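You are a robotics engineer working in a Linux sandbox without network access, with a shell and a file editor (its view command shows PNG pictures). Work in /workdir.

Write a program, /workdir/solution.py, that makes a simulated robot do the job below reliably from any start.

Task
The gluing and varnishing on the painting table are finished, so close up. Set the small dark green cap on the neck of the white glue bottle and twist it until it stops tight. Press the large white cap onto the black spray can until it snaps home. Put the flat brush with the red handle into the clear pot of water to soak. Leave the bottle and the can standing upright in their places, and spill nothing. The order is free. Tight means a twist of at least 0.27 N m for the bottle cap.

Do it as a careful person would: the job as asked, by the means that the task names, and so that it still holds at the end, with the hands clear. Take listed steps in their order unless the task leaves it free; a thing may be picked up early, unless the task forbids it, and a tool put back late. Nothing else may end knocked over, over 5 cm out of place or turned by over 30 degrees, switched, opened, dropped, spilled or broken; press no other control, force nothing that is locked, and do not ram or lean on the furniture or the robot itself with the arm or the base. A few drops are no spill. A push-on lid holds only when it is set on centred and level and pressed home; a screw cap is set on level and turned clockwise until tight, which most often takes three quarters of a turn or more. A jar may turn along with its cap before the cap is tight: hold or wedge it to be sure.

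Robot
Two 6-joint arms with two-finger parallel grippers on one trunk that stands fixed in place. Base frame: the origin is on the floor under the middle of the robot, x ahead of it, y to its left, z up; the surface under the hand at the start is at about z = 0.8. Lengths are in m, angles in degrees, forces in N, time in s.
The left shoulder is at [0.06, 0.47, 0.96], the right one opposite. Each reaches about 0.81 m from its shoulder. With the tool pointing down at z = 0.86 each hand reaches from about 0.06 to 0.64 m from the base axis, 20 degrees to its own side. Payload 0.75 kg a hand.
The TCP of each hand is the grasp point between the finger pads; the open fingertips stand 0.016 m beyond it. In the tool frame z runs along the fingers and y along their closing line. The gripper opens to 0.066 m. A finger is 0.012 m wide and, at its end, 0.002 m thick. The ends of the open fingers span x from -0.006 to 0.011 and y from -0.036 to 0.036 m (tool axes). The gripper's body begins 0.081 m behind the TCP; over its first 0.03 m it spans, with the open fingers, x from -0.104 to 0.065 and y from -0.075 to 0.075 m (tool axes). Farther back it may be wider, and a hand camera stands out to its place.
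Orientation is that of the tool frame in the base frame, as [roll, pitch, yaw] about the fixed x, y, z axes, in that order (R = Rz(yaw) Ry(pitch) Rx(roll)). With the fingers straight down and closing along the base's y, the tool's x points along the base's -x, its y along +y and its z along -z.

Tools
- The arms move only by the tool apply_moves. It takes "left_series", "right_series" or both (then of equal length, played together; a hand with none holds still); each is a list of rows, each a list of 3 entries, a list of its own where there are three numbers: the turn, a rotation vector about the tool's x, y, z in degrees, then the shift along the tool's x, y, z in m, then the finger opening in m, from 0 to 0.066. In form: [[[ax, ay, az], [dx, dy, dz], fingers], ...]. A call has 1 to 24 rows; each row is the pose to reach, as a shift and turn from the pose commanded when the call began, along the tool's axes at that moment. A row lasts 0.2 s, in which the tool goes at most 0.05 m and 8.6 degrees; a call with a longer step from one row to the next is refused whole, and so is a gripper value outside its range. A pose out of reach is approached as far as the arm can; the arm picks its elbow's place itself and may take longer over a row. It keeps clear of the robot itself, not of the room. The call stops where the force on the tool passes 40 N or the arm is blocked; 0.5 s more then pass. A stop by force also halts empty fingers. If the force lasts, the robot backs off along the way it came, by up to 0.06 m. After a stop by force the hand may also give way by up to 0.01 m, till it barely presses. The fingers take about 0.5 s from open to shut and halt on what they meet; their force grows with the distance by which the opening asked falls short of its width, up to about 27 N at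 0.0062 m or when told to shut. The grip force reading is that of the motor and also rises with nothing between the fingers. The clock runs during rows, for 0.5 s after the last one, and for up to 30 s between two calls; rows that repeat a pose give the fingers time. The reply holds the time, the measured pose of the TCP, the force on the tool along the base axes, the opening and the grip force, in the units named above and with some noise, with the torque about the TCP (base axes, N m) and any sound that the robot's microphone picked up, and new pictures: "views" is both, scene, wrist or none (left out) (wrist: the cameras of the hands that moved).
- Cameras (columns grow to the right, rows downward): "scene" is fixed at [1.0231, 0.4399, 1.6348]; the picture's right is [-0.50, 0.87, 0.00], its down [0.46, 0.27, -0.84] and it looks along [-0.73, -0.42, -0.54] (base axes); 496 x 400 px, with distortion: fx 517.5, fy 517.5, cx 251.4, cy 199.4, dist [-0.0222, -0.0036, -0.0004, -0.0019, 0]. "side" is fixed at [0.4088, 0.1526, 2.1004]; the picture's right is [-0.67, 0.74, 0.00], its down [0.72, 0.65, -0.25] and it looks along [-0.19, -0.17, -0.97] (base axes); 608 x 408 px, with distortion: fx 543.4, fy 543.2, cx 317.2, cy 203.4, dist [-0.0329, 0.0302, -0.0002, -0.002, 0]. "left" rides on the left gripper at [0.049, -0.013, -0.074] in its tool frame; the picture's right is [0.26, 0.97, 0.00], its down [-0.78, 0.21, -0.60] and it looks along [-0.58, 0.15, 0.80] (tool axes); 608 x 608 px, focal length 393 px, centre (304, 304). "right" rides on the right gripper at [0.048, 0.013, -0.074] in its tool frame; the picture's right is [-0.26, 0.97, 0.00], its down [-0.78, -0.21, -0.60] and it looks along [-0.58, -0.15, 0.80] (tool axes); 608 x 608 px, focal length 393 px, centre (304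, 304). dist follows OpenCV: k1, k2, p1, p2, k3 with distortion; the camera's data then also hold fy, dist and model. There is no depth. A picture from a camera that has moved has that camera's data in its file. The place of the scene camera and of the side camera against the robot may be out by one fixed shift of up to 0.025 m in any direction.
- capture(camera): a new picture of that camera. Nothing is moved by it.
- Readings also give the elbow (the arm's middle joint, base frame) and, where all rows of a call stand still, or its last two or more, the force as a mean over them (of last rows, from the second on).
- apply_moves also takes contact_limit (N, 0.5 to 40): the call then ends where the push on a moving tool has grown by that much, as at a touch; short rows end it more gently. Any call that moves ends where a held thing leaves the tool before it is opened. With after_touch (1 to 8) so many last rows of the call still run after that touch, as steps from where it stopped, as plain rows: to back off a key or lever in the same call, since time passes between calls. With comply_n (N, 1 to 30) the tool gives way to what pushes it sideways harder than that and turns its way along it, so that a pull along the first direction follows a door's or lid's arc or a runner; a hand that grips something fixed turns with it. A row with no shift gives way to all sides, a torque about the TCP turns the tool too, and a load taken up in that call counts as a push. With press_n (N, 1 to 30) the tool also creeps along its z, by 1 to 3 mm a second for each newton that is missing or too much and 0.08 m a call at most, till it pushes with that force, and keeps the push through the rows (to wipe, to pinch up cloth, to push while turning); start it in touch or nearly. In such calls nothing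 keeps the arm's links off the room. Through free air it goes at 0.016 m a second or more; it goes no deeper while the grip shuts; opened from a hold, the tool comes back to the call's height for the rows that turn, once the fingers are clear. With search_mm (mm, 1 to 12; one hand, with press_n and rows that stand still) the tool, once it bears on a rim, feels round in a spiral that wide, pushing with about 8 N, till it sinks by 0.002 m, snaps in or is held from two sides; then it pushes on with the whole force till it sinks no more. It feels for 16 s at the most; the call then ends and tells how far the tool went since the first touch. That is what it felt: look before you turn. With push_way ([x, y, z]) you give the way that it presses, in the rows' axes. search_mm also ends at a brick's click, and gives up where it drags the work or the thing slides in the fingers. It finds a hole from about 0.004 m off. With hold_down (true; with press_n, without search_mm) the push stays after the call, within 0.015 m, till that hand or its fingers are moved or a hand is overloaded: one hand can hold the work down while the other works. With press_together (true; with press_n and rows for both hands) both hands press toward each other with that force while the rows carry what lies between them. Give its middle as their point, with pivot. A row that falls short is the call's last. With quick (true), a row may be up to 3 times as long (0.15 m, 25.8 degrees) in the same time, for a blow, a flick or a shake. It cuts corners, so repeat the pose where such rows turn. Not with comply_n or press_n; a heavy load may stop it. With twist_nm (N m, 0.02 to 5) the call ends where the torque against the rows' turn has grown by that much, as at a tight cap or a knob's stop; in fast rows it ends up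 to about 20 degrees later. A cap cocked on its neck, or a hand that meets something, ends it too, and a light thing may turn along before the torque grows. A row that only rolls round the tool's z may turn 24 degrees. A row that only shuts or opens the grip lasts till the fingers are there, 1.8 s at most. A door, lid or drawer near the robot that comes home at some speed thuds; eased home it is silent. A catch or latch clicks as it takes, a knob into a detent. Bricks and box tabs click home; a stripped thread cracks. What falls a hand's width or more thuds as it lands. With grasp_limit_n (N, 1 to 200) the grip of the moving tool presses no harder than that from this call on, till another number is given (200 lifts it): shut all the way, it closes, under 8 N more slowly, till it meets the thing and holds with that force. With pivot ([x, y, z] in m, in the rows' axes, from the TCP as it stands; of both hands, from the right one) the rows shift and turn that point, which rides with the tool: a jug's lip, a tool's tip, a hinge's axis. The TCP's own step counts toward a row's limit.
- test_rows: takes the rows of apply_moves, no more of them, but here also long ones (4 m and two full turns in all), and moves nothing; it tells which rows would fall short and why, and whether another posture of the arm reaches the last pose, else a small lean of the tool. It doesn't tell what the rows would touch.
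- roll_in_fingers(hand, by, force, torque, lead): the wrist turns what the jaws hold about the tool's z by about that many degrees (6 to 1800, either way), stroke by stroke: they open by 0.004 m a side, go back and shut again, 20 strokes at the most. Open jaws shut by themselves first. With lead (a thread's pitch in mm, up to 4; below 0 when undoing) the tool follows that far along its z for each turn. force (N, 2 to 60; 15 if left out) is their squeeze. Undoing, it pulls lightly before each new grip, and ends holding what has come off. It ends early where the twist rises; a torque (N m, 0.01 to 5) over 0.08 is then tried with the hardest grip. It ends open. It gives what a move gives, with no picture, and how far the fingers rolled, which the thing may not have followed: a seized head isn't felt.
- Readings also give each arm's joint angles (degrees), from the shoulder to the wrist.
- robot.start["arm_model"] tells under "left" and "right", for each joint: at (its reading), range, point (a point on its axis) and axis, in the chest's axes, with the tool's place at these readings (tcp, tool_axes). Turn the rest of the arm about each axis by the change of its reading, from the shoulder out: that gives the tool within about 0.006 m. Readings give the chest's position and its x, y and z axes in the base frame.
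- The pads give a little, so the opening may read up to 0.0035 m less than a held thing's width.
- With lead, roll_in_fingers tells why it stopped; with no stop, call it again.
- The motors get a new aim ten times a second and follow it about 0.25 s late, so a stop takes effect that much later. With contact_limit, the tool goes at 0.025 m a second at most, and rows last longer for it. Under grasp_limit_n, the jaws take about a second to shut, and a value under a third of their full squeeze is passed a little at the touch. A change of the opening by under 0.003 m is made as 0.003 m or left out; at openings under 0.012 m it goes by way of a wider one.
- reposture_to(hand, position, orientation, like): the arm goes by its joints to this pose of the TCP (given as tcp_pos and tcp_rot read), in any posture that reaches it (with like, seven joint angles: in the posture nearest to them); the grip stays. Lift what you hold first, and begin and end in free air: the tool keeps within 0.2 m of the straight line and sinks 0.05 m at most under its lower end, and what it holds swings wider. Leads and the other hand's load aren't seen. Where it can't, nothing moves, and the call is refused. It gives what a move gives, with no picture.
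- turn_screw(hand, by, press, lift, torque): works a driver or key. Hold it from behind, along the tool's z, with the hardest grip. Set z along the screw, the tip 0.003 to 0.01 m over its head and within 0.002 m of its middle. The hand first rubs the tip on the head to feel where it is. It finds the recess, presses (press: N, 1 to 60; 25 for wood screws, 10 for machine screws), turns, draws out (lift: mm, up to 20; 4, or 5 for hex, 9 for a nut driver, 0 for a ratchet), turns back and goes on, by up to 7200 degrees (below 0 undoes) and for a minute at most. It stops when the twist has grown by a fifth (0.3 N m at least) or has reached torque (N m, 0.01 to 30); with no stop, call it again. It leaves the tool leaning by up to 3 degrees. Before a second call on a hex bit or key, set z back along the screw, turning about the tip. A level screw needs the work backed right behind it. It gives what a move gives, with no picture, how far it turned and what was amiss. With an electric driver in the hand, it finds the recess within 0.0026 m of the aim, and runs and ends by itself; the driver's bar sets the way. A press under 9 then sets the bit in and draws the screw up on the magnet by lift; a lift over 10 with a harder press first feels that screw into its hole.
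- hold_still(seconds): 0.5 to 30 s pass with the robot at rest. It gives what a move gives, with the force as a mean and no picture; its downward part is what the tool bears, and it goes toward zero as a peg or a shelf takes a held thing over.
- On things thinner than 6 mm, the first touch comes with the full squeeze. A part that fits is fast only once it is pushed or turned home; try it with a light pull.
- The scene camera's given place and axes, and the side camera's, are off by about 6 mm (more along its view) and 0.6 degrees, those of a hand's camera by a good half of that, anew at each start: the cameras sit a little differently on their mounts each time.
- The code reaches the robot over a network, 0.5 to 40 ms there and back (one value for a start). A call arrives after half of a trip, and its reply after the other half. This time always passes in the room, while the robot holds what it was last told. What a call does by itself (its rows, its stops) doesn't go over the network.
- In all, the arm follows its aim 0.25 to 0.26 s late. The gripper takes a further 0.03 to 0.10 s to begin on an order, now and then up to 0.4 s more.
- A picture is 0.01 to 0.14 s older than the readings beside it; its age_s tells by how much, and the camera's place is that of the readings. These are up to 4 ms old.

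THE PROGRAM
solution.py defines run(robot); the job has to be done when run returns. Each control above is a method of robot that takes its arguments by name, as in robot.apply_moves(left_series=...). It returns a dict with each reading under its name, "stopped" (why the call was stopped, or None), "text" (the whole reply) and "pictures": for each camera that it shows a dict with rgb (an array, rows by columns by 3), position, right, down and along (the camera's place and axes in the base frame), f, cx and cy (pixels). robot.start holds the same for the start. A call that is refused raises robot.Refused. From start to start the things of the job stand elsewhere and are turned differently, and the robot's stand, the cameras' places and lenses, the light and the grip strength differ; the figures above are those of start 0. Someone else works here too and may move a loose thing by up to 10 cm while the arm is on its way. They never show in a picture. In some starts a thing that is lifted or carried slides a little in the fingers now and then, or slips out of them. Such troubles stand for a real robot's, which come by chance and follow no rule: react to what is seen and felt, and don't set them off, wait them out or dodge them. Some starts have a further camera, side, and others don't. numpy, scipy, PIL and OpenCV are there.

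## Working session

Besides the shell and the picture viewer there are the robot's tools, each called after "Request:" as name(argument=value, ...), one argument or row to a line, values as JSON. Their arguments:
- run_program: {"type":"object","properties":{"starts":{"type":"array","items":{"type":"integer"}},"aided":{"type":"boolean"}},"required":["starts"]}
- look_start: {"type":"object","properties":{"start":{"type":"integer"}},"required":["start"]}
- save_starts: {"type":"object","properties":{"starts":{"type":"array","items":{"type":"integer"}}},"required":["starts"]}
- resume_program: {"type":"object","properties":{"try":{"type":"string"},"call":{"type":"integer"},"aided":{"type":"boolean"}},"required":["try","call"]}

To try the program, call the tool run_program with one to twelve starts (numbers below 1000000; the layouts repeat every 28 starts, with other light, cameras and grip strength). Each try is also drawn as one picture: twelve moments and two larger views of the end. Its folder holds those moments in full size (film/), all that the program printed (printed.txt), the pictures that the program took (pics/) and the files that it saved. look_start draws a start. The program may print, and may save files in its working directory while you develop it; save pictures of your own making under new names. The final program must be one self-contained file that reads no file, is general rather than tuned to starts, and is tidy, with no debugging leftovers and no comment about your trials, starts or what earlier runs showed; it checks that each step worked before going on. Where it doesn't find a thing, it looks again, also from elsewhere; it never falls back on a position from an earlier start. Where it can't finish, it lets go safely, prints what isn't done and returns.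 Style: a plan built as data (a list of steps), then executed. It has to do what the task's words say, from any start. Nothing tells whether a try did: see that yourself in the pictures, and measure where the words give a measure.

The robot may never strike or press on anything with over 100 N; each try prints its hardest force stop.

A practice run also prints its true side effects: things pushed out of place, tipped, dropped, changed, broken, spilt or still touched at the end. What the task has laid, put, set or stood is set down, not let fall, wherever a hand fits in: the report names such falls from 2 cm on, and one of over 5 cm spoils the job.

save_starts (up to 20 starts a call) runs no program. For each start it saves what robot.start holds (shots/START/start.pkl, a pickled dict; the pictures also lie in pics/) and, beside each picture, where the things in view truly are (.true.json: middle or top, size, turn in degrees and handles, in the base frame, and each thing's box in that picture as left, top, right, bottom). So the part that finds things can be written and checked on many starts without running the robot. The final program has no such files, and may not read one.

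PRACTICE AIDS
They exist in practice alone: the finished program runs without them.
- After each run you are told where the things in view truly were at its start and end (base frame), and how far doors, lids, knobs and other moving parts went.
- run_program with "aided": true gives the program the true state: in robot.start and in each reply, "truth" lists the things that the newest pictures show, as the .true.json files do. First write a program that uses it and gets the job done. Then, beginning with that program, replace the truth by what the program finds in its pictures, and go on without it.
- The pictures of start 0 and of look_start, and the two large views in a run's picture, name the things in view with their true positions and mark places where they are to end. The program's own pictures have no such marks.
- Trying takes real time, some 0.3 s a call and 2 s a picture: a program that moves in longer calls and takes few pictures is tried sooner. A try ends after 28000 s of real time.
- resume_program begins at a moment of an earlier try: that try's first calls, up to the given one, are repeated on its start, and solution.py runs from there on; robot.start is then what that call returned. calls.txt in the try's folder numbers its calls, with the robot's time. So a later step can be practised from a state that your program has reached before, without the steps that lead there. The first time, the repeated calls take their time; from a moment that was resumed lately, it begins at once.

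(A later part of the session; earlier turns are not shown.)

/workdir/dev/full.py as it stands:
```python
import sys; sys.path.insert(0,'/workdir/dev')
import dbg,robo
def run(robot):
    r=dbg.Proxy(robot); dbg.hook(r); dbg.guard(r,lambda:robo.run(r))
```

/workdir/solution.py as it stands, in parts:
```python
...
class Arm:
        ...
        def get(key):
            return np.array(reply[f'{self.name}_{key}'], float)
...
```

Request:
run_program(
  starts=[200,201,202,203,204,205,206,207,208,209,210,211],
)

```text
start 200: the program ran to its end; ended at 411 s after 242 calls; force stops 0; side effects: none; picture: runs/056_start200/film.png
truly, at the start (base frame, m): glue bottle middle [0.4, 0.054, 0.878], turned -131.0 degrees; spray can middle [0.468, -0.268, 0.905], turned 172.0 degrees; small brush middle [0.292, -0.032, 0.805], turned -67.0 degrees; brush pot middle [0.452, -0.129, 0.86], turned -79.0 degrees; spray nozzle middle [0.468, -0.268, 1.022], slid to -0.0 (shut 0.0, open 0.003); spray can cap middle [0.36, -0.31, 0.827], turned -90.0 degrees; bottle cap middle [0.34, 0.13, 0.809], turned -90.0 degrees
truly, at the end (base frame, m): glue bottle middle [0.4, 0.055, 0.878], turned -132.0 degrees; spray can middle [0.468, -0.268, 0.905], turned 172.0 degrees; small brush middle [0.478, -0.118, 0.897], turned -156.0 degrees; brush pot middle [0.452, -0.129, 0.86], turned -79.0 degrees; spray can cap middle [0.468, -0.268, 1.016], turned -129.0 degrees; spray nozzle middle [0.468, -0.268, 1.022], slid to -0.0 (shut 0.0, open 0.003); bottle cap middle [0.4, 0.055, 0.951], turned 46.0 degrees
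truly, parts that move: spray nozzle slides from 0 (shut) to 3 (open) mm: -0 at the start, -0 to -0 on the way, -0 at the end
The painting table is closed up.

start 201: the program ran to its end; ended at 614 s after 391 calls; force stops 0; side effects: none; picture: runs/056_start201/film.png
truly, at the start (base frame, m): glue bottle middle [0.424, 0.248, 0.878], turned -2.0 degrees; spray can middle [0.301, -0.168, 0.905], turned 130.0 degrees; small brush middle [0.356, 0.06, 0.805], turned 179.0 degrees; brush pot middle [0.413, -0.035, 0.86], turned 14.0 degrees; spray nozzle middle [0.301, -0.168, 1.022], slid to -0.0 (shut 0.0, open 0.003); bottle cap middle [0.34, 0.18, 0.809], turned -90.0 degrees; spray can cap middle [0.36, -0.26, 0.827], turned -90.0 degrees
truly, at the end (base frame, m): glue bottle middle [0.425, 0.249, 0.878], turned 66.0 degrees; spray can middle [0.301, -0.169, 0.905], turned 130.0 degrees; small brush middle [0.423, -0.061, 0.897], turned 108.0 degrees; brush pot middle [0.413, -0.035, 0.86], turned 14.0 degrees; spray can cap middle [0.301, -0.169, 1.016], turned -107.0 degrees; bottle cap middle [0.425, 0.249, 0.951], turned 123.0 degrees
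truly, parts that move: spray nozzle slides from 0 (shut) to 3 (open) mm: -0 at the start, -0 to -0 on the way, -0 at the end
Trouble while trying to put the glue bottle back in its place: stopped in row 5 (left hand): the held thing left the tool; the commanded pose is now the measured one.
The painting table is closed up.

start 202: the program ran to its end; ended at 437 s after 282 calls; force stops 0; side effects: none; picture: runs/056_start202/film.png
truly, at the start (base frame, m): glue bottle middle [0.407, 0.226, 0.878], turned -3.0 degrees; spray can middle [0.401, -0.171, 0.905], turned 129.0 degrees; small brush middle [0.246, -0.034, 0.805], turned -74.0 degrees; brush pot middle [0.37, -0.042, 0.86], turned 124.0 degrees; spray nozzle middle [0.401, -0.171, 1.022], slid to -0.0 (shut 0.0, open 0.003); bottle cap middle [0.29, 0.18, 0.809], turned -90.0 degrees; spray can cap middle [0.31, -0.26, 0.827], turned -90.0 degrees
truly, at the end (base frame, m): glue bottle middle [0.407, 0.226, 0.878], turned -3.0 degrees; spray can middle [0.401, -0.171, 0.905], turned 129.0 degrees; small brush middle [0.371, -0.055, 0.887], turned 101.0 degrees; brush pot middle [0.37, -0.042, 0.86], turned 124.0 degrees; spray can cap middle [0.401, -0.171, 1.016], turned -51.0 degrees; spray nozzle middle [0.401, -0.171, 1.022], slid to -0.0 (shut 0.0, open 0.003); bottle cap middle [0.407, 0.226, 0.951], turned 102.0 degrees
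truly, parts that move: spray nozzle slides from 0 (shut) to 3 (open) mm: -0 at the start, -0 to -0 on the way, -0 at the end
The painting table is closed up.

start 203: the program ran to its end; ended at 447 s after 288 calls; force stops 0; side effects: none; picture: runs/056_start203/film.png
truly, at the start (base frame, m): glue bottle middle [0.417, 0.104, 0.878], turned 108.0 degrees; spray can middle [0.46, -0.264, 0.905], turned -170.0 degrees; small brush middle [0.369, -0.005, 0.805], turned 10.0 degrees; brush pot middle [0.426, -0.129, 0.86], turned -170.0 degrees; spray nozzle middle [0.46, -0.264, 1.022], slid to -0.0 (shut 0.0, open 0.003); spray can cap middle [0.36, -0.31, 0.827], turned -90.0 degrees; bottle cap middle [0.34, 0.13, 0.809], turned -90.0 degrees
truly, at the end (base frame, m): glue bottle middle [0.418, 0.104, 0.878], turned 98.0 degrees; spray can middle [0.46, -0.264, 0.905], turned -170.0 degrees; small brush middle [0.451, -0.116, 0.897], turned -151.0 degrees; brush pot middle [0.426, -0.129, 0.86], turned -170.0 degrees; spray can cap middle [0.46, -0.264, 1.016], turned -46.0 degrees; spray nozzle middle [0.46, -0.264, 1.022], slid to -0.0 (shut 0.0, open 0.003); bottle cap middle [0.418, 0.104, 0.951], turned 82.0 degrees
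truly, parts that move: spray nozzle slides from 0 (shut) to 3 (open) mm: -0 at the start, -0 to -0 on the way, -0 at the end
The painting table is closed up.

start 204: the program ran to its end; ended at 538 s after 310 calls; force stops 0; side effects: none; picture: runs/056_start204/film.png
truly, at the start (base frame, m): glue bottle middle [0.391, 0.112, 0.878], turned -96.0 degrees; spray can middle [0.463, -0.127, 0.905], turned -136.0 degrees; small brush middle [0.321, -0.095, 0.805], turned -110.0 degrees; brush pot middle [0.446, -0.002, 0.86], turned 99.0 degrees; spray nozzle middle [0.463, -0.127, 1.022], slid to -0.0 (shut 0.0, open 0.003); spray can cap middle [0.36, -0.26, 0.827], turned -90.0 degrees; bottle cap middle [0.34, 0.18, 0.809], turned -90.0 degrees
truly, at the end (base frame, m): glue bottle middle [0.393, 0.113, 0.878], turned -95.0 degrees; spray can middle [0.462, -0.127, 0.905], turned -136.0 degrees; small brush middle [0.472, 0.0, 0.896], turned -170.0 degrees; brush pot middle [0.446, -0.002, 0.86], turned 99.0 degrees; spray can cap middle [0.462, -0.127, 1.016], turned -88.0 degrees; spray nozzle middle [0.462, -0.127, 1.022], slid to -0.0 (shut 0.0, open 0.003); bottle cap middle [0.393, 0.113, 0.951], turned 134.0 degrees
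truly, parts that move: spray nozzle slides from 0 (shut) to 3 (open) mm: -0 at the start, -0 to -0 on the way, -0 at the end
Trouble while trying to put the brush into the pot: the brush is not where it was.
The painting table is closed up.

start 205: the program ran to its end; ended at 486 s after 328 calls; force stops 0; side effects: none; picture: runs/056_start205/film.png
truly, at the start (base frame, m): glue bottle middle [0.509, 0.113, 0.878], turned 15.0 degrees; spray can middle [0.516, -0.231, 0.905], turned 49.0 degrees; small brush middle [0.333, -0.093, 0.805], turned -84.0 degrees; brush pot middle [0.473, -0.041, 0.86], turned -121.0 degrees; spray nozzle middle [0.516, -0.231, 1.022], slid to -0.0 (shut 0.0, open 0.003); spray can cap middle [0.41, -0.26, 0.827], turned -90.0 degrees; bottle cap middle [0.39, 0.18, 0.809], turned -90.0 degrees
truly, at the end (base frame, m): glue bottle middle [0.51, 0.112, 0.878], turned 4.0 degrees; spray can middle [0.516, -0.231, 0.905], turned 49.0 degrees; small brush middle [0.48, -0.03, 0.887], turned -121.0 degrees; brush pot middle [0.473, -0.041, 0.86], turned -121.0 degrees; spray can cap middle [0.516, -0.231, 1.016], turned -128.0 degrees; spray nozzle middle [0.516, -0.231, 1.022], slid to -0.0 (shut 0.0, open 0.003); bottle cap middle [0.51, 0.112, 0.951], turned 60.0 degrees
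truly, parts that move: spray nozzle slides from 0 (shut) to 3 (open) mm: -0 at the start, -0 to -0 on the way, -0 at the end
The painting table is closed up.

start 206: the program ran to its end; ended at 612 s after 365 calls; force stops 0; side effects: none; picture: runs/056_start206/film.png
truly, at the start (base frame, m): glue bottle middle [0.459, 0.201, 0.878], turned 26.0 degrees; spray can middle [0.451, -0.19, 0.905], turned 46.0 degrees; small brush middle [0.276, -0.118, 0.805], turned 81.0 degrees; brush pot middle [0.384, 0.086, 0.86], turned -95.0 degrees; spray nozzle middle [0.451, -0.19, 1.022], slid to -0.0 (shut 0.0, open 0.003); spray can cap middle [0.36, -0.21, 0.827], turned -90.0 degrees; bottle cap middle [0.34, 0.23, 0.809], turned -90.0 degrees
truly, at the end (base frame, m): glue bottle middle [0.459, 0.202, 0.878], turned 26.0 degrees; spray can middle [0.451, -0.19, 0.905], turned 46.0 degrees; small brush middle [0.405, 0.103, 0.896], turned -132.0 degrees; brush pot middle [0.384, 0.086, 0.86], turned -95.0 degrees; spray can cap middle [0.451, -0.19, 1.016], turned -72.0 degrees; spray nozzle middle [0.451, -0.19, 1.022], slid to -0.0 (shut 0.0, open 0.003); bottle cap middle [0.459, 0.202, 0.951], turned -176.0 degrees
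truly, parts that move: spray nozzle slides from 0 (shut) to 3 (open) mm: -0 at the start, -0 to -0 on the way, -0 at the end
Trouble while trying to put the brush into the pot: stopped in row 13 (right hand): the held thing left the tool; the commanded pose is now the measured one.
The painting table is closed up.

start 207: the program ran to its end; ended at 491 s after 302 calls; force stops 0; side effects: none; picture: runs/056_start207/film.png
truly, at the start (base frame, m): glue bottle middle [0.355, 0.193, 0.878], turned 19.0 degrees; spray can middle [0.413, -0.203, 0.905], turned -23.0 degrees; small brush middle [0.278, -0.104, 0.805], turned 73.0 degrees; brush pot middle [0.392, 0.005, 0.86], turned -116.0 degrees; spray nozzle middle [0.413, -0.203, 1.022], slid to -0.0 (shut 0.0, open 0.003); spray can cap middle [0.31, -0.26, 0.827], turned -90.0 degrees; bottle cap middle [0.29, 0.18, 0.809], turned -90.0 degrees
truly, at the end (base frame, m): glue bottle middle [0.357, 0.195, 0.878], turned 18.0 degrees; spray can middle [0.418, -0.213, 0.905], turned -23.0 degrees; small brush middle [0.408, 0.028, 0.896], turned -121.0 degrees; brush pot middle [0.392, 0.007, 0.86], turned -118.0 degrees; spray can cap middle [0.418, -0.213, 1.016], turned -124.0 degrees; spray nozzle middle [0.418, -0.213, 1.022], slid to -0.0 (shut 0.0, open 0.003); bottle cap middle [0.357, 0.195, 0.951], turned 73.0 degrees
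truly, parts that move: spray nozzle slides from 0 (shut) to 3 (open) mm: -0 at the start, -0 to -0 on the way, -0 at the end
The painting table is closed up.

start 208: the program ran to its end; ended at 663 s after 386 calls; force stops 0; side effects: none; picture: runs/056_start208/film.png
truly, at the start (base frame, m): glue bottle middle [0.404, 0.094, 0.878], turned -108.0 degrees; spray can middle [0.329, -0.202, 0.905], turned 162.0 degrees; small brush middle [0.297, -0.027, 0.805], turned 63.0 degrees; brush pot middle [0.446, -0.036, 0.86], turned 3.0 degrees; spray nozzle middle [0.329, -0.202, 1.022], slid to -0.0 (shut 0.0, open 0.003); bottle cap middle [0.34, 0.13, 0.809], turned -90.0 degrees; spray can cap middle [0.36, -0.31, 0.827], turned -90.0 degrees
truly, at the end (base frame, m): glue bottle middle [0.404, 0.095, 0.878], turned -109.0 degrees; spray can middle [0.329, -0.202, 0.905], turned 162.0 degrees; small brush middle [0.457, -0.029, 0.887], turned -154.0 degrees; brush pot middle [0.446, -0.036, 0.86], turned 3.0 degrees; spray can cap middle [0.329, -0.202, 1.016], turned -92.0 degrees; spray nozzle middle [0.329, -0.202, 1.022], slid to -0.0 (shut 0.0, open 0.003); bottle cap middle [0.404, 0.095, 0.951], turned 75.0 degrees
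truly, parts that move: spray nozzle slides from 0 (shut) to 3 (open) mm: -0 at the start, -0 to -0 on the way, -0 at the end
Trouble while trying to put the brush into the pot: the right hand has no room to work.
The painting table is closed up.

start 209: the program ran to its end; ended at 599 s after 362 calls; force stops 0; side effects: none; picture: runs/056_start209/film.png
truly, at the start (base frame, m): glue bottle middle [0.473, 0.139, 0.878], turned -62.0 degrees; spray can middle [0.517, -0.267, 0.905], turned -41.0 degrees; small brush middle [0.377, -0.033, 0.805], turned 96.0 degrees; brush pot middle [0.48, -0.024, 0.86], turned -160.0 degrees; spray nozzle middle [0.517, -0.267, 1.022], slid to -0.0 (shut 0.0, open 0.003); spray can cap middle [0.41, -0.31, 0.827], turned -90.0 degrees; bottle cap middle [0.39, 0.13, 0.809], turned -90.0 degrees
truly, at the end (base frame, m): glue bottle middle [0.473, 0.139, 0.878], turned -62.0 degrees; spray can middle [0.518, -0.268, 0.905], turned -41.0 degrees; small brush middle [0.5, -0.004, 0.897], turned -132.0 degrees; brush pot middle [0.48, -0.024, 0.86], turned -160.0 degrees; spray can cap middle [0.518, -0.268, 1.016], turned -46.0 degrees; spray nozzle middle [0.518, -0.268, 1.022], slid to -0.0 (shut 0.0, open 0.003); bottle cap middle [0.473, 0.139, 0.951], turned 122.0 degrees
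truly, parts that move: spray nozzle slides from 0 (shut) to 3 (open) mm: -0 at the start, -0 to -0 on the way, -0 at the end
Trouble while trying to put the brush into the pot: the brush is not where it was.
The painting table is closed up.

start 210: the program ran to its end; ended at 509 s after 333 calls; force stops 0; side effects: none; picture: runs/056_start210/film.png
truly, at the start (base frame, m): glue bottle middle [0.413, 0.069, 0.878], turned 42.0 degrees; spray can middle [0.315, -0.202, 0.905], turned -3.0 degrees; small brush middle [0.279, -0.055, 0.805], turned 84.0 degrees; brush pot middle [0.388, -0.039, 0.86], turned 105.0 degrees; spray nozzle middle [0.315, -0.202, 1.022], slid to -0.0 (shut 0.0, open 0.003); bottle cap middle [0.29, 0.13, 0.809], turned -90.0 degrees; spray can cap middle [0.31, -0.31, 0.827], turned -90.0 degrees
truly, at the end (base frame, m): glue bottle middle [0.416, 0.069, 0.878], turned 39.0 degrees; spray can middle [0.315, -0.203, 0.905], turned -4.0 degrees; small brush middle [0.4, -0.033, 0.887], turned -152.0 degrees; brush pot middle [0.388, -0.039, 0.86], turned 105.0 degrees; spray can cap middle [0.315, -0.203, 1.016], turned -79.0 degrees; spray nozzle middle [0.315, -0.203, 1.022], slid to -0.0 (shut 0.0, open 0.003); bottle cap middle [0.416, 0.069, 0.951], turned 87.0 degrees
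truly, parts that move: spray nozzle slides from 0 (shut) to 3 (open) mm: -0 at the start, -0 to -0 on the way, -0 at the end
The painting table is closed up.

start 211: the program ran to its end; ended at 561 s after 339 calls; force stops 0; side effects: none; picture: runs/056_start211/film.png
truly, at the start (base frame, m): glue bottle middle [0.414, 0.191, 0.878], turned -122.0 degrees; spray can middle [0.394, -0.207, 0.905], turned 86.0 degrees; small brush middle [0.243, -0.078, 0.805], turned -87.0 degrees; brush pot middle [0.362, -0.04, 0.86], turned 64.0 degrees; spray nozzle middle [0.394, -0.207, 1.022], slid to -0.0 (shut 0.0, open 0.003); bottle cap middle [0.29, 0.18, 0.809], turned -90.0 degrees; spray can cap middle [0.31, -0.26, 0.827], turned -90.0 degrees
truly, at the end (base frame, m): glue bottle middle [0.416, 0.191, 0.878], turned -122.0 degrees; spray can middle [0.394, -0.207, 0.905], turned 86.0 degrees; small brush middle [0.373, -0.061, 0.894], turned 120.0 degrees; brush pot middle [0.362, -0.04, 0.86], turned 64.0 degrees; spray can cap middle [0.394, -0.207, 1.016], turned -36.0 degrees; spray nozzle middle [0.394, -0.207, 1.022], slid to -0.0 (shut 0.0, open 0.003); bottle cap middle [0.416, 0.191, 0.951], turned 105.0 degrees
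truly, parts that move: spray nozzle slides from 0 (shut) to 3 (open) mm: -0 at the start, -0 to -0 on the way, -0 at the end
Trouble while trying to put the brush into the pot: stopped in row 4 (right hand): the held thing left the tool; the commanded pose is now the measured one.
The painting table is closed up.
```

View /workdir/runs/056_start201/film.png

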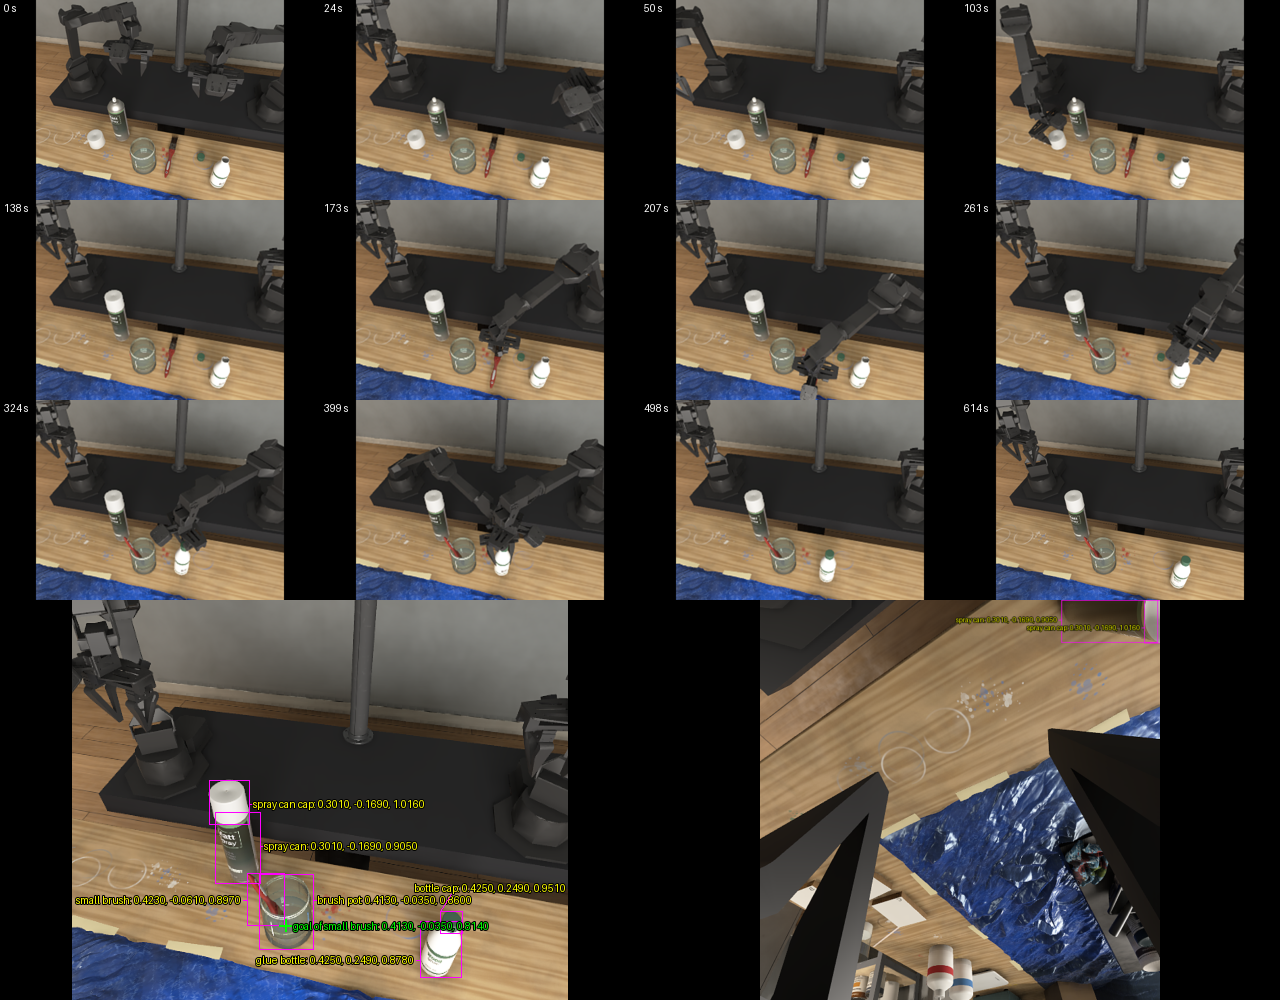

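```bash
cd /workdir/runs/056_start201; ls . film; ls pics | wc -l; ls pics | tail -n 60 | tr '\n' ' '; tail -n 5 calls.txt; cat printed.txt
```

```text
.:
calls.txt
film
film.png
pics
printed.txt
solution.py

film:
00_0s.png
01_24s.png
02_50s.png
03_103s.png
04_138s.png
05_173s.png
06_207s.png
07_261s.png
08_324s.png
09_399s.png
10_498s.png
11_614s.png
182
326_left.json 326_left.png 330_left.json 330_left.png 343_left.json 343_left.png 345_left.json 345_left.png 347_left.json 347_left.png 357_left.json 357_left.png 359_left.json 359_left.png 361_left.json 361_left.png 363_left.json 363_left.png 365_left.json 365_left.png 370_left.json 370_left.png 372_left.json 372_left.png 375_right.json 375_right.png 377_right.json 377_right.png 379_right.json 379_right.png 381_right.json 381_right.png 383_right.json 383_right.png 388_right.json 388_right.png 390_right.json 390_right.png 393_left.json 393_left.png 397_left.json 397_left.png 406_left.json 406_left.png 411_left.json 411_left.png 413_left.json 413_left.png 415_left.json 415_left.png 419_left.json 419_left.png 422_left.json 422_left.png 424_left.json 424_left.png 425_left.json 425_left.png 432_left.json 432_left.png 387 607.7 s apply_moves
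388 609.8 s apply_moves
389 610.5 s apply_moves
390 610.6 s capture
391 614.4 s apply_moves
Trouble while trying to put the glue bottle back in its place: stopped in row 5 (left hand): the held thing left the tool; the commanded pose is now the measured one.
The painting table is closed up.
```

```bash
cd /workdir/runs/056_start201; python - <<'E'
import cv2,numpy as np,glob
ims=[]
for f in sorted(glob.glob('film/*.png'))[6:]:
    im=cv2.imread(f); h,w=im.shape[:2]; c=im[int(h*.66):int(h*.98),int(w*.5):int(w*.85)]
    c=cv2.resize(c,(520,384),interpolation=cv2.INTER_CUBIC); cv2.putText(c,f[5:],(5,20),0,.7,(0,255,255),2); ims.append(c)
cv2.imwrite('/tmp/b.png',np.vstack([np.hstack(ims[:3]),np.hstack(ims[3:])]))
E
awk '$2>415 && $2<500' calls.txt | awk '{printf "%s:%s:%s ",$1,$2,substr($4,1,3)}'
```

```text
262:415.5:app 263:416.2:app 264:417.6:app 265:418.9:app 266:420.2:app 267:421.6:app 268:422.9:app 269:424.2:app 270:425.6:app 271:427.0:app 272:428.1:app 273:429.9:app 274:432.0:app 275:433.1:app 276:434.1:app 277:434.8:app 278:436.1:app 279:439.5:app 280:440.6:app 281:440.6:cap 282:446.2:app 283:450.5:app 284:454.5:app 285:455.7:rep 286:461.1:app 287:462.0:app 288:466.5:app 289:466.5:cap 290:468.1:app 291:468.8:app 292:469.6:app 293:469.6:cap 294:470.6:app 295:471.6:app 296:472.5:app 297:473.4:app 298:474.4:app 299:476.1:app 300:476.8:app 301:477.6:app 302:478.9:app 303:479.8:app 304:480.6:app 305:480.6:cap 306:482.2:app 307:482.2:cap 308:484.2:app 309:484.2:cap 310:487.1:app 311:488.4:app 312:491.6:app 313:492.5:app 314:493.2:app 315:494.2:app 316:497.9:app 
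```

View /tmp/b.png

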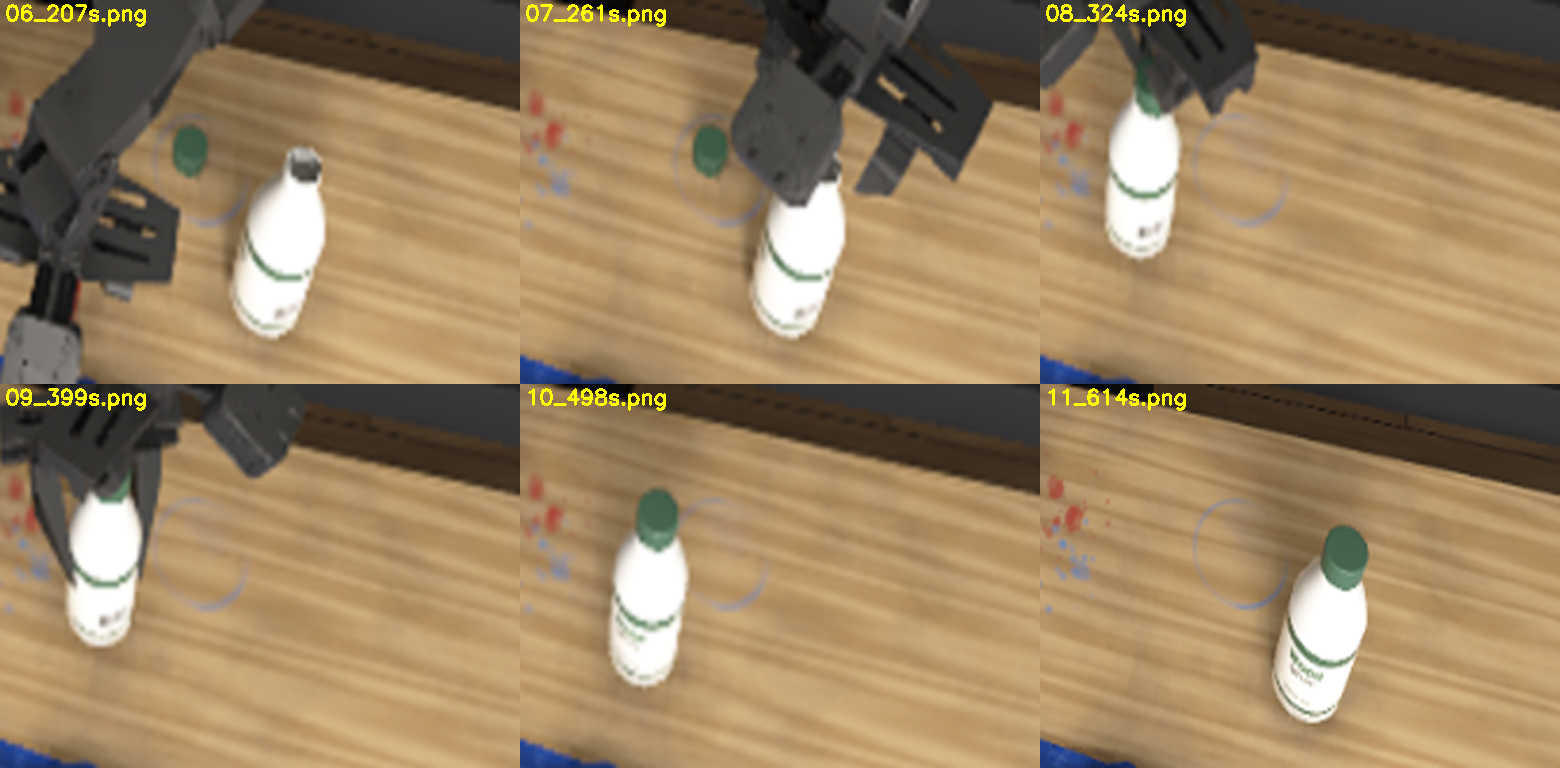

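```bash
cd /workdir; cat > dev/peek.py <<'E'
def run(robot):
    r=robot.capture(camera='scene')
    for t in r['truth']:
        if 'bottle' in t['name']: print(t['name'],t['centre'],t.get('yaw'),t.get('tilt'))
E
cp dev/peek.py solution.py
```

```text
(no output)
```

Request:
resume_program(
  try="056_start201",
  call=309,
  aided=true,
)

```text
start 201: the program ran to its end; ended at 484 s after 1 calls; force stops 0; side effects: glue/cap is still touched; picture: runs/057_start201/film.png
truly, at the start (base frame, m): glue bottle middle [0.424, 0.248, 0.878], turned -2.0 degrees; spray can middle [0.301, -0.168, 0.905], turned 130.0 degrees; small brush middle [0.356, 0.06, 0.805], turned 179.0 degrees; brush pot middle [0.413, -0.035, 0.86], turned 14.0 degrees; spray nozzle middle [0.301, -0.168, 1.022], slid to -0.0 (shut 0.0, open 0.003); bottle cap middle [0.34, 0.18, 0.809], turned -90.0 degrees; spray can cap middle [0.36, -0.26, 0.827], turned -90.0 degrees
truly, at the end (base frame, m): glue bottle middle [0.41, 0.127, 0.892], turned -3.0 degrees; spray can middle [0.301, -0.169, 0.905], turned 130.0 degrees; small brush middle [0.423, -0.061, 0.897], turned 108.0 degrees; brush pot middle [0.413, -0.035, 0.86], turned 14.0 degrees; bottle cap middle [0.41, 0.127, 0.965], turned 55.0 degrees; spray can cap middle [0.301, -0.169, 1.016], turned -107.0 degrees
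truly, parts that move: spray nozzle slides from 0 (shut) to 3 (open) mm: -0 at the start, -0 to -0 on the way, -0 at the end
glue bottle [0.41, 0.127, 0.892] -3.0 0
bottle cap [0.41, 0.127, 0.965] 55.0 0
```

```bash
cd /workdir; cp dev/full.py solution.py
```

```text
(no output)
```

Request:
run_program(
  starts=[207,208,190,191,192,193,194,195,196,197,198,199],
  aided=true,
)

```text
start 207: the program ran to its end; ended at 508 s after 318 calls; force stops 0; side effects: none; picture: runs/058_start207/film.png
truly, at the start (base frame, m): glue bottle middle [0.355, 0.193, 0.878], turned 19.0 degrees; spray can middle [0.413, -0.203, 0.905], turned -23.0 degrees; small brush middle [0.278, -0.104, 0.805], turned 73.0 degrees; brush pot middle [0.392, 0.005, 0.86], turned -116.0 degrees; spray nozzle middle [0.413, -0.203, 1.022], slid to -0.0 (shut 0.0, open 0.003); spray can cap middle [0.31, -0.26, 0.827], turned -90.0 degrees; bottle cap middle [0.29, 0.18, 0.809], turned -90.0 degrees
truly, at the end (base frame, m): glue bottle middle [0.357, 0.195, 0.878], turned 11.0 degrees; spray can middle [0.417, -0.212, 0.905], turned -23.0 degrees; small brush middle [0.408, 0.027, 0.897], turned -128.0 degrees; brush pot middle [0.392, 0.005, 0.86], turned -116.0 degrees; spray can cap middle [0.417, -0.212, 1.016], turned -122.0 degrees; spray nozzle middle [0.417, -0.212, 1.022], slid to -0.0 (shut 0.0, open 0.003); bottle cap middle [0.357, 0.195, 0.951], turned 65.0 degrees
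truly, parts that move: spray nozzle slides from 0 (shut) to 3 (open) mm: -0 at the start, -0 to -0 on the way, -0 at the end
The painting table is closed up.

start 208: the program ran to its end; ended at 451 s after 275 calls; force stops 0; side effects: none; picture: runs/058_start208/film.png
truly, at the start (base frame, m): glue bottle middle [0.404, 0.094, 0.878], turned -108.0 degrees; spray can middle [0.329, -0.202, 0.905], turned 162.0 degrees; small brush middle [0.297, -0.027, 0.805], turned 63.0 degrees; brush pot middle [0.446, -0.036, 0.86], turned 3.0 degrees; spray nozzle middle [0.329, -0.202, 1.022], slid to -0.0 (shut 0.0, open 0.003); bottle cap middle [0.34, 0.13, 0.809], turned -90.0 degrees; spray can cap middle [0.36, -0.31, 0.827], turned -90.0 degrees
truly, at the end (base frame, m): glue bottle middle [0.404, 0.095, 0.878], turned -110.0 degrees; spray can middle [0.329, -0.202, 0.905], turned 162.0 degrees; small brush middle [0.466, -0.024, 0.893], turned -151.0 degrees; brush pot middle [0.446, -0.036, 0.86], turned 3.0 degrees; spray can cap middle [0.329, -0.202, 1.016], turned -92.0 degrees; spray nozzle middle [0.329, -0.202, 1.022], slid to -0.0 (shut 0.0, open 0.003); bottle cap middle [0.404, 0.095, 0.951], turned 74.0 degrees
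truly, parts that move: spray nozzle slides from 0 (shut) to 3 (open) mm: -0 at the start, -0 to -0 on the way, -0 at the end
The painting table is closed up.

start 190: the program ran to its end; ended at 1079 s after 651 calls; force stops 0; side effects: none; picture: runs/058_start190/film.png
truly, at the start (base frame, m): glue bottle middle [0.395, 0.199, 0.878], turned -148.0 degrees; spray can middle [0.282, -0.17, 0.905], turned -90.0 degrees; small brush middle [0.244, 0.031, 0.805], turned 101.0 degrees; brush pot middle [0.364, 0.014, 0.86], turned -13.0 degrees; spray nozzle middle [0.282, -0.17, 1.022], slid to -0.0 (shut 0.0, open 0.003); bottle cap middle [0.29, 0.18, 0.809], turned -90.0 degrees; spray can cap middle [0.31, -0.26, 0.827], turned -90.0 degrees
truly, at the end (base frame, m): glue bottle middle [0.394, 0.2, 0.878], turned -149.0 degrees; spray can middle [0.282, -0.171, 0.905], turned -91.0 degrees; small brush middle [0.226, 0.06, 0.805], turned 65.0 degrees; brush pot middle [0.364, 0.014, 0.86], turned -13.0 degrees; spray can cap middle [0.282, -0.171, 1.016], turned -99.0 degrees; spray nozzle middle [0.282, -0.171, 1.022], slid to -0.0 (shut 0.0, open 0.003); bottle cap middle [0.394, 0.2, 0.951], turned 69.0 degrees
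truly, parts that move: spray nozzle slides from 0 (shut) to 3 (open) mm: -0 at the start, -0 to -0 on the way, -0 at the end
Trouble while trying to put the brush into the pot: the jaws missed the brush.
Trouble while trying to put the brush into the pot: the jaws missed the brush.
Trouble while trying to put the brush into the pot: the jaws missed the brush.
Trouble while trying to put the brush into the pot: the jaws missed the brush.
Trouble while trying to put the brush into the pot: the jaws missed the brush.
Trouble while trying to put the brush into the pot: the jaws missed the brush.
Trouble while backing off: the left arm fell short.
Not done: put the brush into the pot.

start 191: the program ran to its end; ended at 374 s after 216 calls; force stops 0; side effects: none; picture: runs/058_start191/film.png
truly, at the start (base frame, m): glue bottle middle [0.43, 0.081, 0.878], turned 84.0 degrees; spray can middle [0.466, -0.232, 0.905], turned -168.0 degrees; small brush middle [0.286, -0.073, 0.805], turned 118.0 degrees; brush pot middle [0.441, -0.108, 0.86], turned -152.0 degrees; spray nozzle middle [0.466, -0.232, 1.022], slid to -0.0 (shut 0.0, open 0.003); spray can cap middle [0.36, -0.26, 0.827], turned -90.0 degrees; bottle cap middle [0.34, 0.18, 0.809], turned -90.0 degrees
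truly, at the end (base frame, m): glue bottle middle [0.429, 0.081, 0.878], turned 80.0 degrees; spray can middle [0.466, -0.232, 0.905], turned -168.0 degrees; small brush middle [0.464, -0.099, 0.895], turned -161.0 degrees; brush pot middle [0.441, -0.108, 0.86], turned -152.0 degrees; spray can cap middle [0.466, -0.232, 1.016], turned -124.0 degrees; spray nozzle middle [0.466, -0.232, 1.022], slid to -0.0 (shut 0.0, open 0.003); bottle cap middle [0.429, 0.081, 0.951], turned 121.0 degrees
truly, parts that move: spray nozzle slides from 0 (shut) to 3 (open) mm: -0 at the start, -0 to -0 on the way, -0 at the end
The painting table is closed up.

start 192: the program ran to its end; ended at 469 s after 281 calls; force stops 0; side effects: none; picture: runs/058_start192/film.png
truly, at the start (base frame, m): glue bottle middle [0.47, 0.273, 0.878], turned -98.0 degrees; spray can middle [0.449, -0.132, 0.905], turned 12.0 degrees; small brush middle [0.276, 0.167, 0.805], turned 95.0 degrees; brush pot middle [0.374, 0.012, 0.86], turned -61.0 degrees; spray nozzle middle [0.449, -0.132, 1.022], slid to -0.0 (shut 0.0, open 0.003); spray can cap middle [0.36, -0.16, 0.827], turned -90.0 degrees; bottle cap middle [0.34, 0.28, 0.809], turned -90.0 degrees
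truly, at the end (base frame, m): glue bottle middle [0.47, 0.274, 0.878], turned -99.0 degrees; spray can middle [0.449, -0.132, 0.905], turned 13.0 degrees; small brush middle [0.393, -0.002, 0.894], turned 140.0 degrees; brush pot middle [0.374, 0.012, 0.86], turned -61.0 degrees; bottle cap middle [0.47, 0.274, 0.951], turned 78.0 degrees; spray can cap middle [0.449, -0.132, 1.016], turned -126.0 degrees; spray nozzle middle [0.449, -0.132, 1.022], slid to -0.0 (shut 0.0, open 0.003)
truly, parts that move: spray nozzle slides from 0 (shut) to 3 (open) mm: -0 at the start, -0 to -0 on the way, -0 at the end
The painting table is closed up.

start 193: the program ran to its end; ended at 439 s after 276 calls; force stops 0; side effects: none; picture: runs/058_start193/film.png
truly, at the start (base frame, m): glue bottle middle [0.419, 0.208, 0.878], turned -30.0 degrees; spray can middle [0.381, -0.153, 0.905], turned 68.0 degrees; small brush middle [0.314, 0.046, 0.805], turned -53.0 degrees; brush pot middle [0.454, 0.002, 0.86], turned -98.0 degrees; spray nozzle middle [0.381, -0.153, 1.022], slid to -0.0 (shut 0.0, open 0.003); bottle cap middle [0.34, 0.18, 0.809], turned -90.0 degrees; spray can cap middle [0.36, -0.26, 0.827], turned -90.0 degrees
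truly, at the end (base frame, m): glue bottle middle [0.418, 0.207, 0.878], turned -29.0 degrees; spray can middle [0.381, -0.153, 0.905], turned 67.0 degrees; small brush middle [0.457, -0.011, 0.887], turned 109.0 degrees; brush pot middle [0.454, 0.002, 0.86], turned -98.0 degrees; spray can cap middle [0.381, -0.153, 1.016], turned -70.0 degrees; spray nozzle middle [0.381, -0.153, 1.022], slid to -0.0 (shut 0.0, open 0.003); bottle cap middle [0.418, 0.207, 0.951], turned 123.0 degrees
truly, parts that move: spray nozzle slides from 0 (shut) to 3 (open) mm: -0 at the start, -0 to -0 on the way, -0 at the end
The painting table is closed up.

start 194: the program ran to its end; ended at 568 s after 363 calls; force stops 0; side effects: none; picture: runs/058_start194/film.png
truly, at the start (base frame, m): glue bottle middle [0.36, 0.246, 0.878], turned -67.0 degrees; spray can middle [0.388, -0.163, 0.905], turned -156.0 degrees; small brush middle [0.261, 0.135, 0.805], turned -82.0 degrees; brush pot middle [0.405, -0.004, 0.86], turned 118.0 degrees; spray nozzle middle [0.388, -0.163, 1.022], slid to -0.0 (shut 0.0, open 0.003); spray can cap middle [0.36, -0.26, 0.827], turned -90.0 degrees; bottle cap middle [0.34, 0.18, 0.809], turned -90.0 degrees
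truly, at the end (base frame, m): glue bottle middle [0.361, 0.247, 0.878], turned -67.0 degrees; spray can middle [0.388, -0.163, 0.905], turned -156.0 degrees; small brush middle [0.414, -0.03, 0.896], turned 111.0 degrees; brush pot middle [0.405, -0.004, 0.86], turned 118.0 degrees; bottle cap middle [0.361, 0.247, 0.951], turned 89.0 degrees; spray can cap middle [0.388, -0.163, 1.016], turned -63.0 degrees
truly, parts that move: spray nozzle slides from 0 (shut) to 3 (open) mm: -0 at the start, -0 to -0 on the way, -0 at the end
The painting table is closed up.

start 195: the program ran to its end; ended at 469 s after 296 calls; force stops 0; side effects: none; picture: runs/058_start195/film.png
truly, at the start (base frame, m): glue bottle middle [0.409, 0.252, 0.878], turned -137.0 degrees; spray can middle [0.415, -0.23, 0.905], turned -10.0 degrees; small brush middle [0.261, -0.044, 0.805], turned 100.0 degrees; brush pot middle [0.38, -0.029, 0.86], turned 46.0 degrees; spray nozzle middle [0.415, -0.23, 1.022], slid to -0.0 (shut 0.0, open 0.003); bottle cap middle [0.29, 0.18, 0.809], turned -90.0 degrees; spray can cap middle [0.31, -0.26, 0.827], turned -90.0 degrees
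truly, at the end (base frame, m): glue bottle middle [0.41, 0.253, 0.878], turned -137.0 degrees; spray can middle [0.415, -0.231, 0.905], turned -9.0 degrees; small brush middle [0.395, -0.012, 0.893], turned -127.0 degrees; brush pot middle [0.38, -0.029, 0.86], turned 46.0 degrees; spray can cap middle [0.415, -0.231, 1.016], turned -124.0 degrees; spray nozzle middle [0.415, -0.231, 1.022], slid to -0.0 (shut 0.0, open 0.003); bottle cap middle [0.41, 0.253, 0.951], turned 109.0 degrees
truly, parts that move: spray nozzle slides from 0 (shut) to 3 (open) mm: -0 at the start, -0 to -0 on the way, -0 at the end
The painting table is closed up.

start 196: the program ran to its end; ended at 378 s after 214 calls; force stops 0; side effects: none; picture: runs/058_start196/film.png
truly, at the start (base frame, m): glue bottle middle [0.346, 0.194, 0.878], turned 95.0 degrees; spray can middle [0.325, -0.206, 0.905], turned 14.0 degrees; small brush middle [0.27, -0.053, 0.805], turned -90.0 degrees; brush pot middle [0.364, -0.086, 0.86], turned -105.0 degrees; spray nozzle middle [0.325, -0.206, 1.022], slid to -0.0 (shut 0.0, open 0.003); spray can cap middle [0.31, -0.31, 0.827], turned -90.0 degrees; bottle cap middle [0.29, 0.13, 0.809], turned -90.0 degrees
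truly, at the end (base frame, m): glue bottle middle [0.349, 0.193, 0.878], turned 88.0 degrees; spray can middle [0.325, -0.206, 0.905], turned 14.0 degrees; small brush middle [0.366, -0.099, 0.887], turned 101.0 degrees; brush pot middle [0.364, -0.086, 0.86], turned -105.0 degrees; spray can cap middle [0.325, -0.206, 1.016], turned -78.0 degrees; spray nozzle middle [0.325, -0.206, 1.022], slid to -0.0 (shut 0.0, open 0.003); bottle cap middle [0.349, 0.193, 0.951], turned 35.0 degrees
truly, parts that move: spray nozzle slides from 0 (shut) to 3 (open) mm: -0 at the start, -0 to -0 on the way, -0 at the end
The painting table is closed up.

start 197: the program ran to its end; ended at 459 s after 282 calls; force stops 0; side effects: none; picture: runs/058_start197/film.png
truly, at the start (base frame, m): glue bottle middle [0.396, 0.223, 0.878], turned 85.0 degrees; spray can middle [0.415, -0.164, 0.905], turned -87.0 degrees; small brush middle [0.321, -0.005, 0.805], turned 90.0 degrees; brush pot middle [0.404, 0.009, 0.86], turned -3.0 degrees; spray nozzle middle [0.415, -0.164, 1.022], slid to -0.0 (shut 0.0, open 0.003); bottle cap middle [0.29, 0.18, 0.809], turned -90.0 degrees; spray can cap middle [0.31, -0.26, 0.827], turned -90.0 degrees
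truly, at the end (base frame, m): glue bottle middle [0.397, 0.221, 0.878], turned 85.0 degrees; spray can middle [0.415, -0.164, 0.905], turned -87.0 degrees; small brush middle [0.416, 0.033, 0.897], turned -116.0 degrees; brush pot middle [0.404, 0.009, 0.86], turned -3.0 degrees; bottle cap middle [0.397, 0.221, 0.951], turned 124.0 degrees; spray can cap middle [0.415, -0.164, 1.016], turned -51.0 degrees; spray nozzle middle [0.415, -0.164, 1.022], slid to -0.0 (shut 0.0, open 0.003)
truly, parts that move: spray nozzle slides from 0 (shut) to 3 (open) mm: -0 at the start, -0 to -0 on the way, -0 at the end
The painting table is closed up.

start 198: the program ran to its end; ended at 498 s after 306 calls; force stops 0; side effects: none; picture: runs/058_start198/film.png
truly, at the start (base frame, m): glue bottle middle [0.427, 0.229, 0.878], turned 172.0 degrees; spray can middle [0.464, -0.196, 0.905], turned 35.0 degrees; small brush middle [0.31, 0.044, 0.805], turned 71.0 degrees; brush pot middle [0.435, 0.003, 0.86], turned -16.0 degrees; spray nozzle middle [0.464, -0.196, 1.022], slid to -0.0 (shut 0.0, open 0.003); bottle cap middle [0.34, 0.18, 0.809], turned -90.0 degrees; spray can cap middle [0.36, -0.26, 0.827], turned -90.0 degrees
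truly, at the end (base frame, m): glue bottle middle [0.427, 0.229, 0.878], turned 172.0 degrees; spray can middle [0.464, -0.196, 0.905], turned 35.0 degrees; small brush middle [0.446, 0.011, 0.887], turned -144.0 degrees; brush pot middle [0.435, 0.003, 0.86], turned -16.0 degrees; bottle cap middle [0.427, 0.229, 0.951], turned 45.0 degrees; spray can cap middle [0.464, -0.196, 1.016], turned -129.0 degrees; spray nozzle middle [0.464, -0.196, 1.022], slid to -0.0 (shut 0.0, open 0.003)
truly, parts that move: spray nozzle slides from 0 (shut) to 3 (open) mm: -0 at the start, -0 to -0 on the way, -0 at the end
The painting table is closed up.

start 199: the program ran to its end; ended at 462 s after 286 calls; force stops 0; side effects: none; picture: runs/058_start199/film.png
truly, at the start (base frame, m): glue bottle middle [0.404, 0.104, 0.878], turned 84.0 degrees; spray can middle [0.46, -0.204, 0.905], turned 50.0 degrees; small brush middle [0.315, -0.14, 0.805], turned 100.0 degrees; brush pot middle [0.419, -0.064, 0.86], turned -90.0 degrees; spray nozzle middle [0.46, -0.204, 1.022], slid to -0.0 (shut 0.0, open 0.003); spray can cap middle [0.36, -0.31, 0.827], turned -90.0 degrees; bottle cap middle [0.34, 0.13, 0.809], turned -90.0 degrees
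truly, at the end (base frame, m): glue bottle middle [0.404, 0.105, 0.878], turned 85.0 degrees; spray can middle [0.46, -0.204, 0.905], turned 50.0 degrees; small brush middle [0.439, -0.045, 0.897], turned -131.0 degrees; brush pot middle [0.419, -0.064, 0.86], turned -90.0 degrees; spray can cap middle [0.46, -0.204, 1.016], turned -67.0 degrees; spray nozzle middle [0.46, -0.204, 1.022], slid to -0.0 (shut 0.0, open 0.003); bottle cap middle [0.404, 0.105, 0.951], turned 82.0 degrees
truly, parts that move: spray nozzle slides from 0 (shut) to 3 (open) mm: -0 at the start, -0 to -0 on the way, -0 at the end
The painting table is closed up.
```

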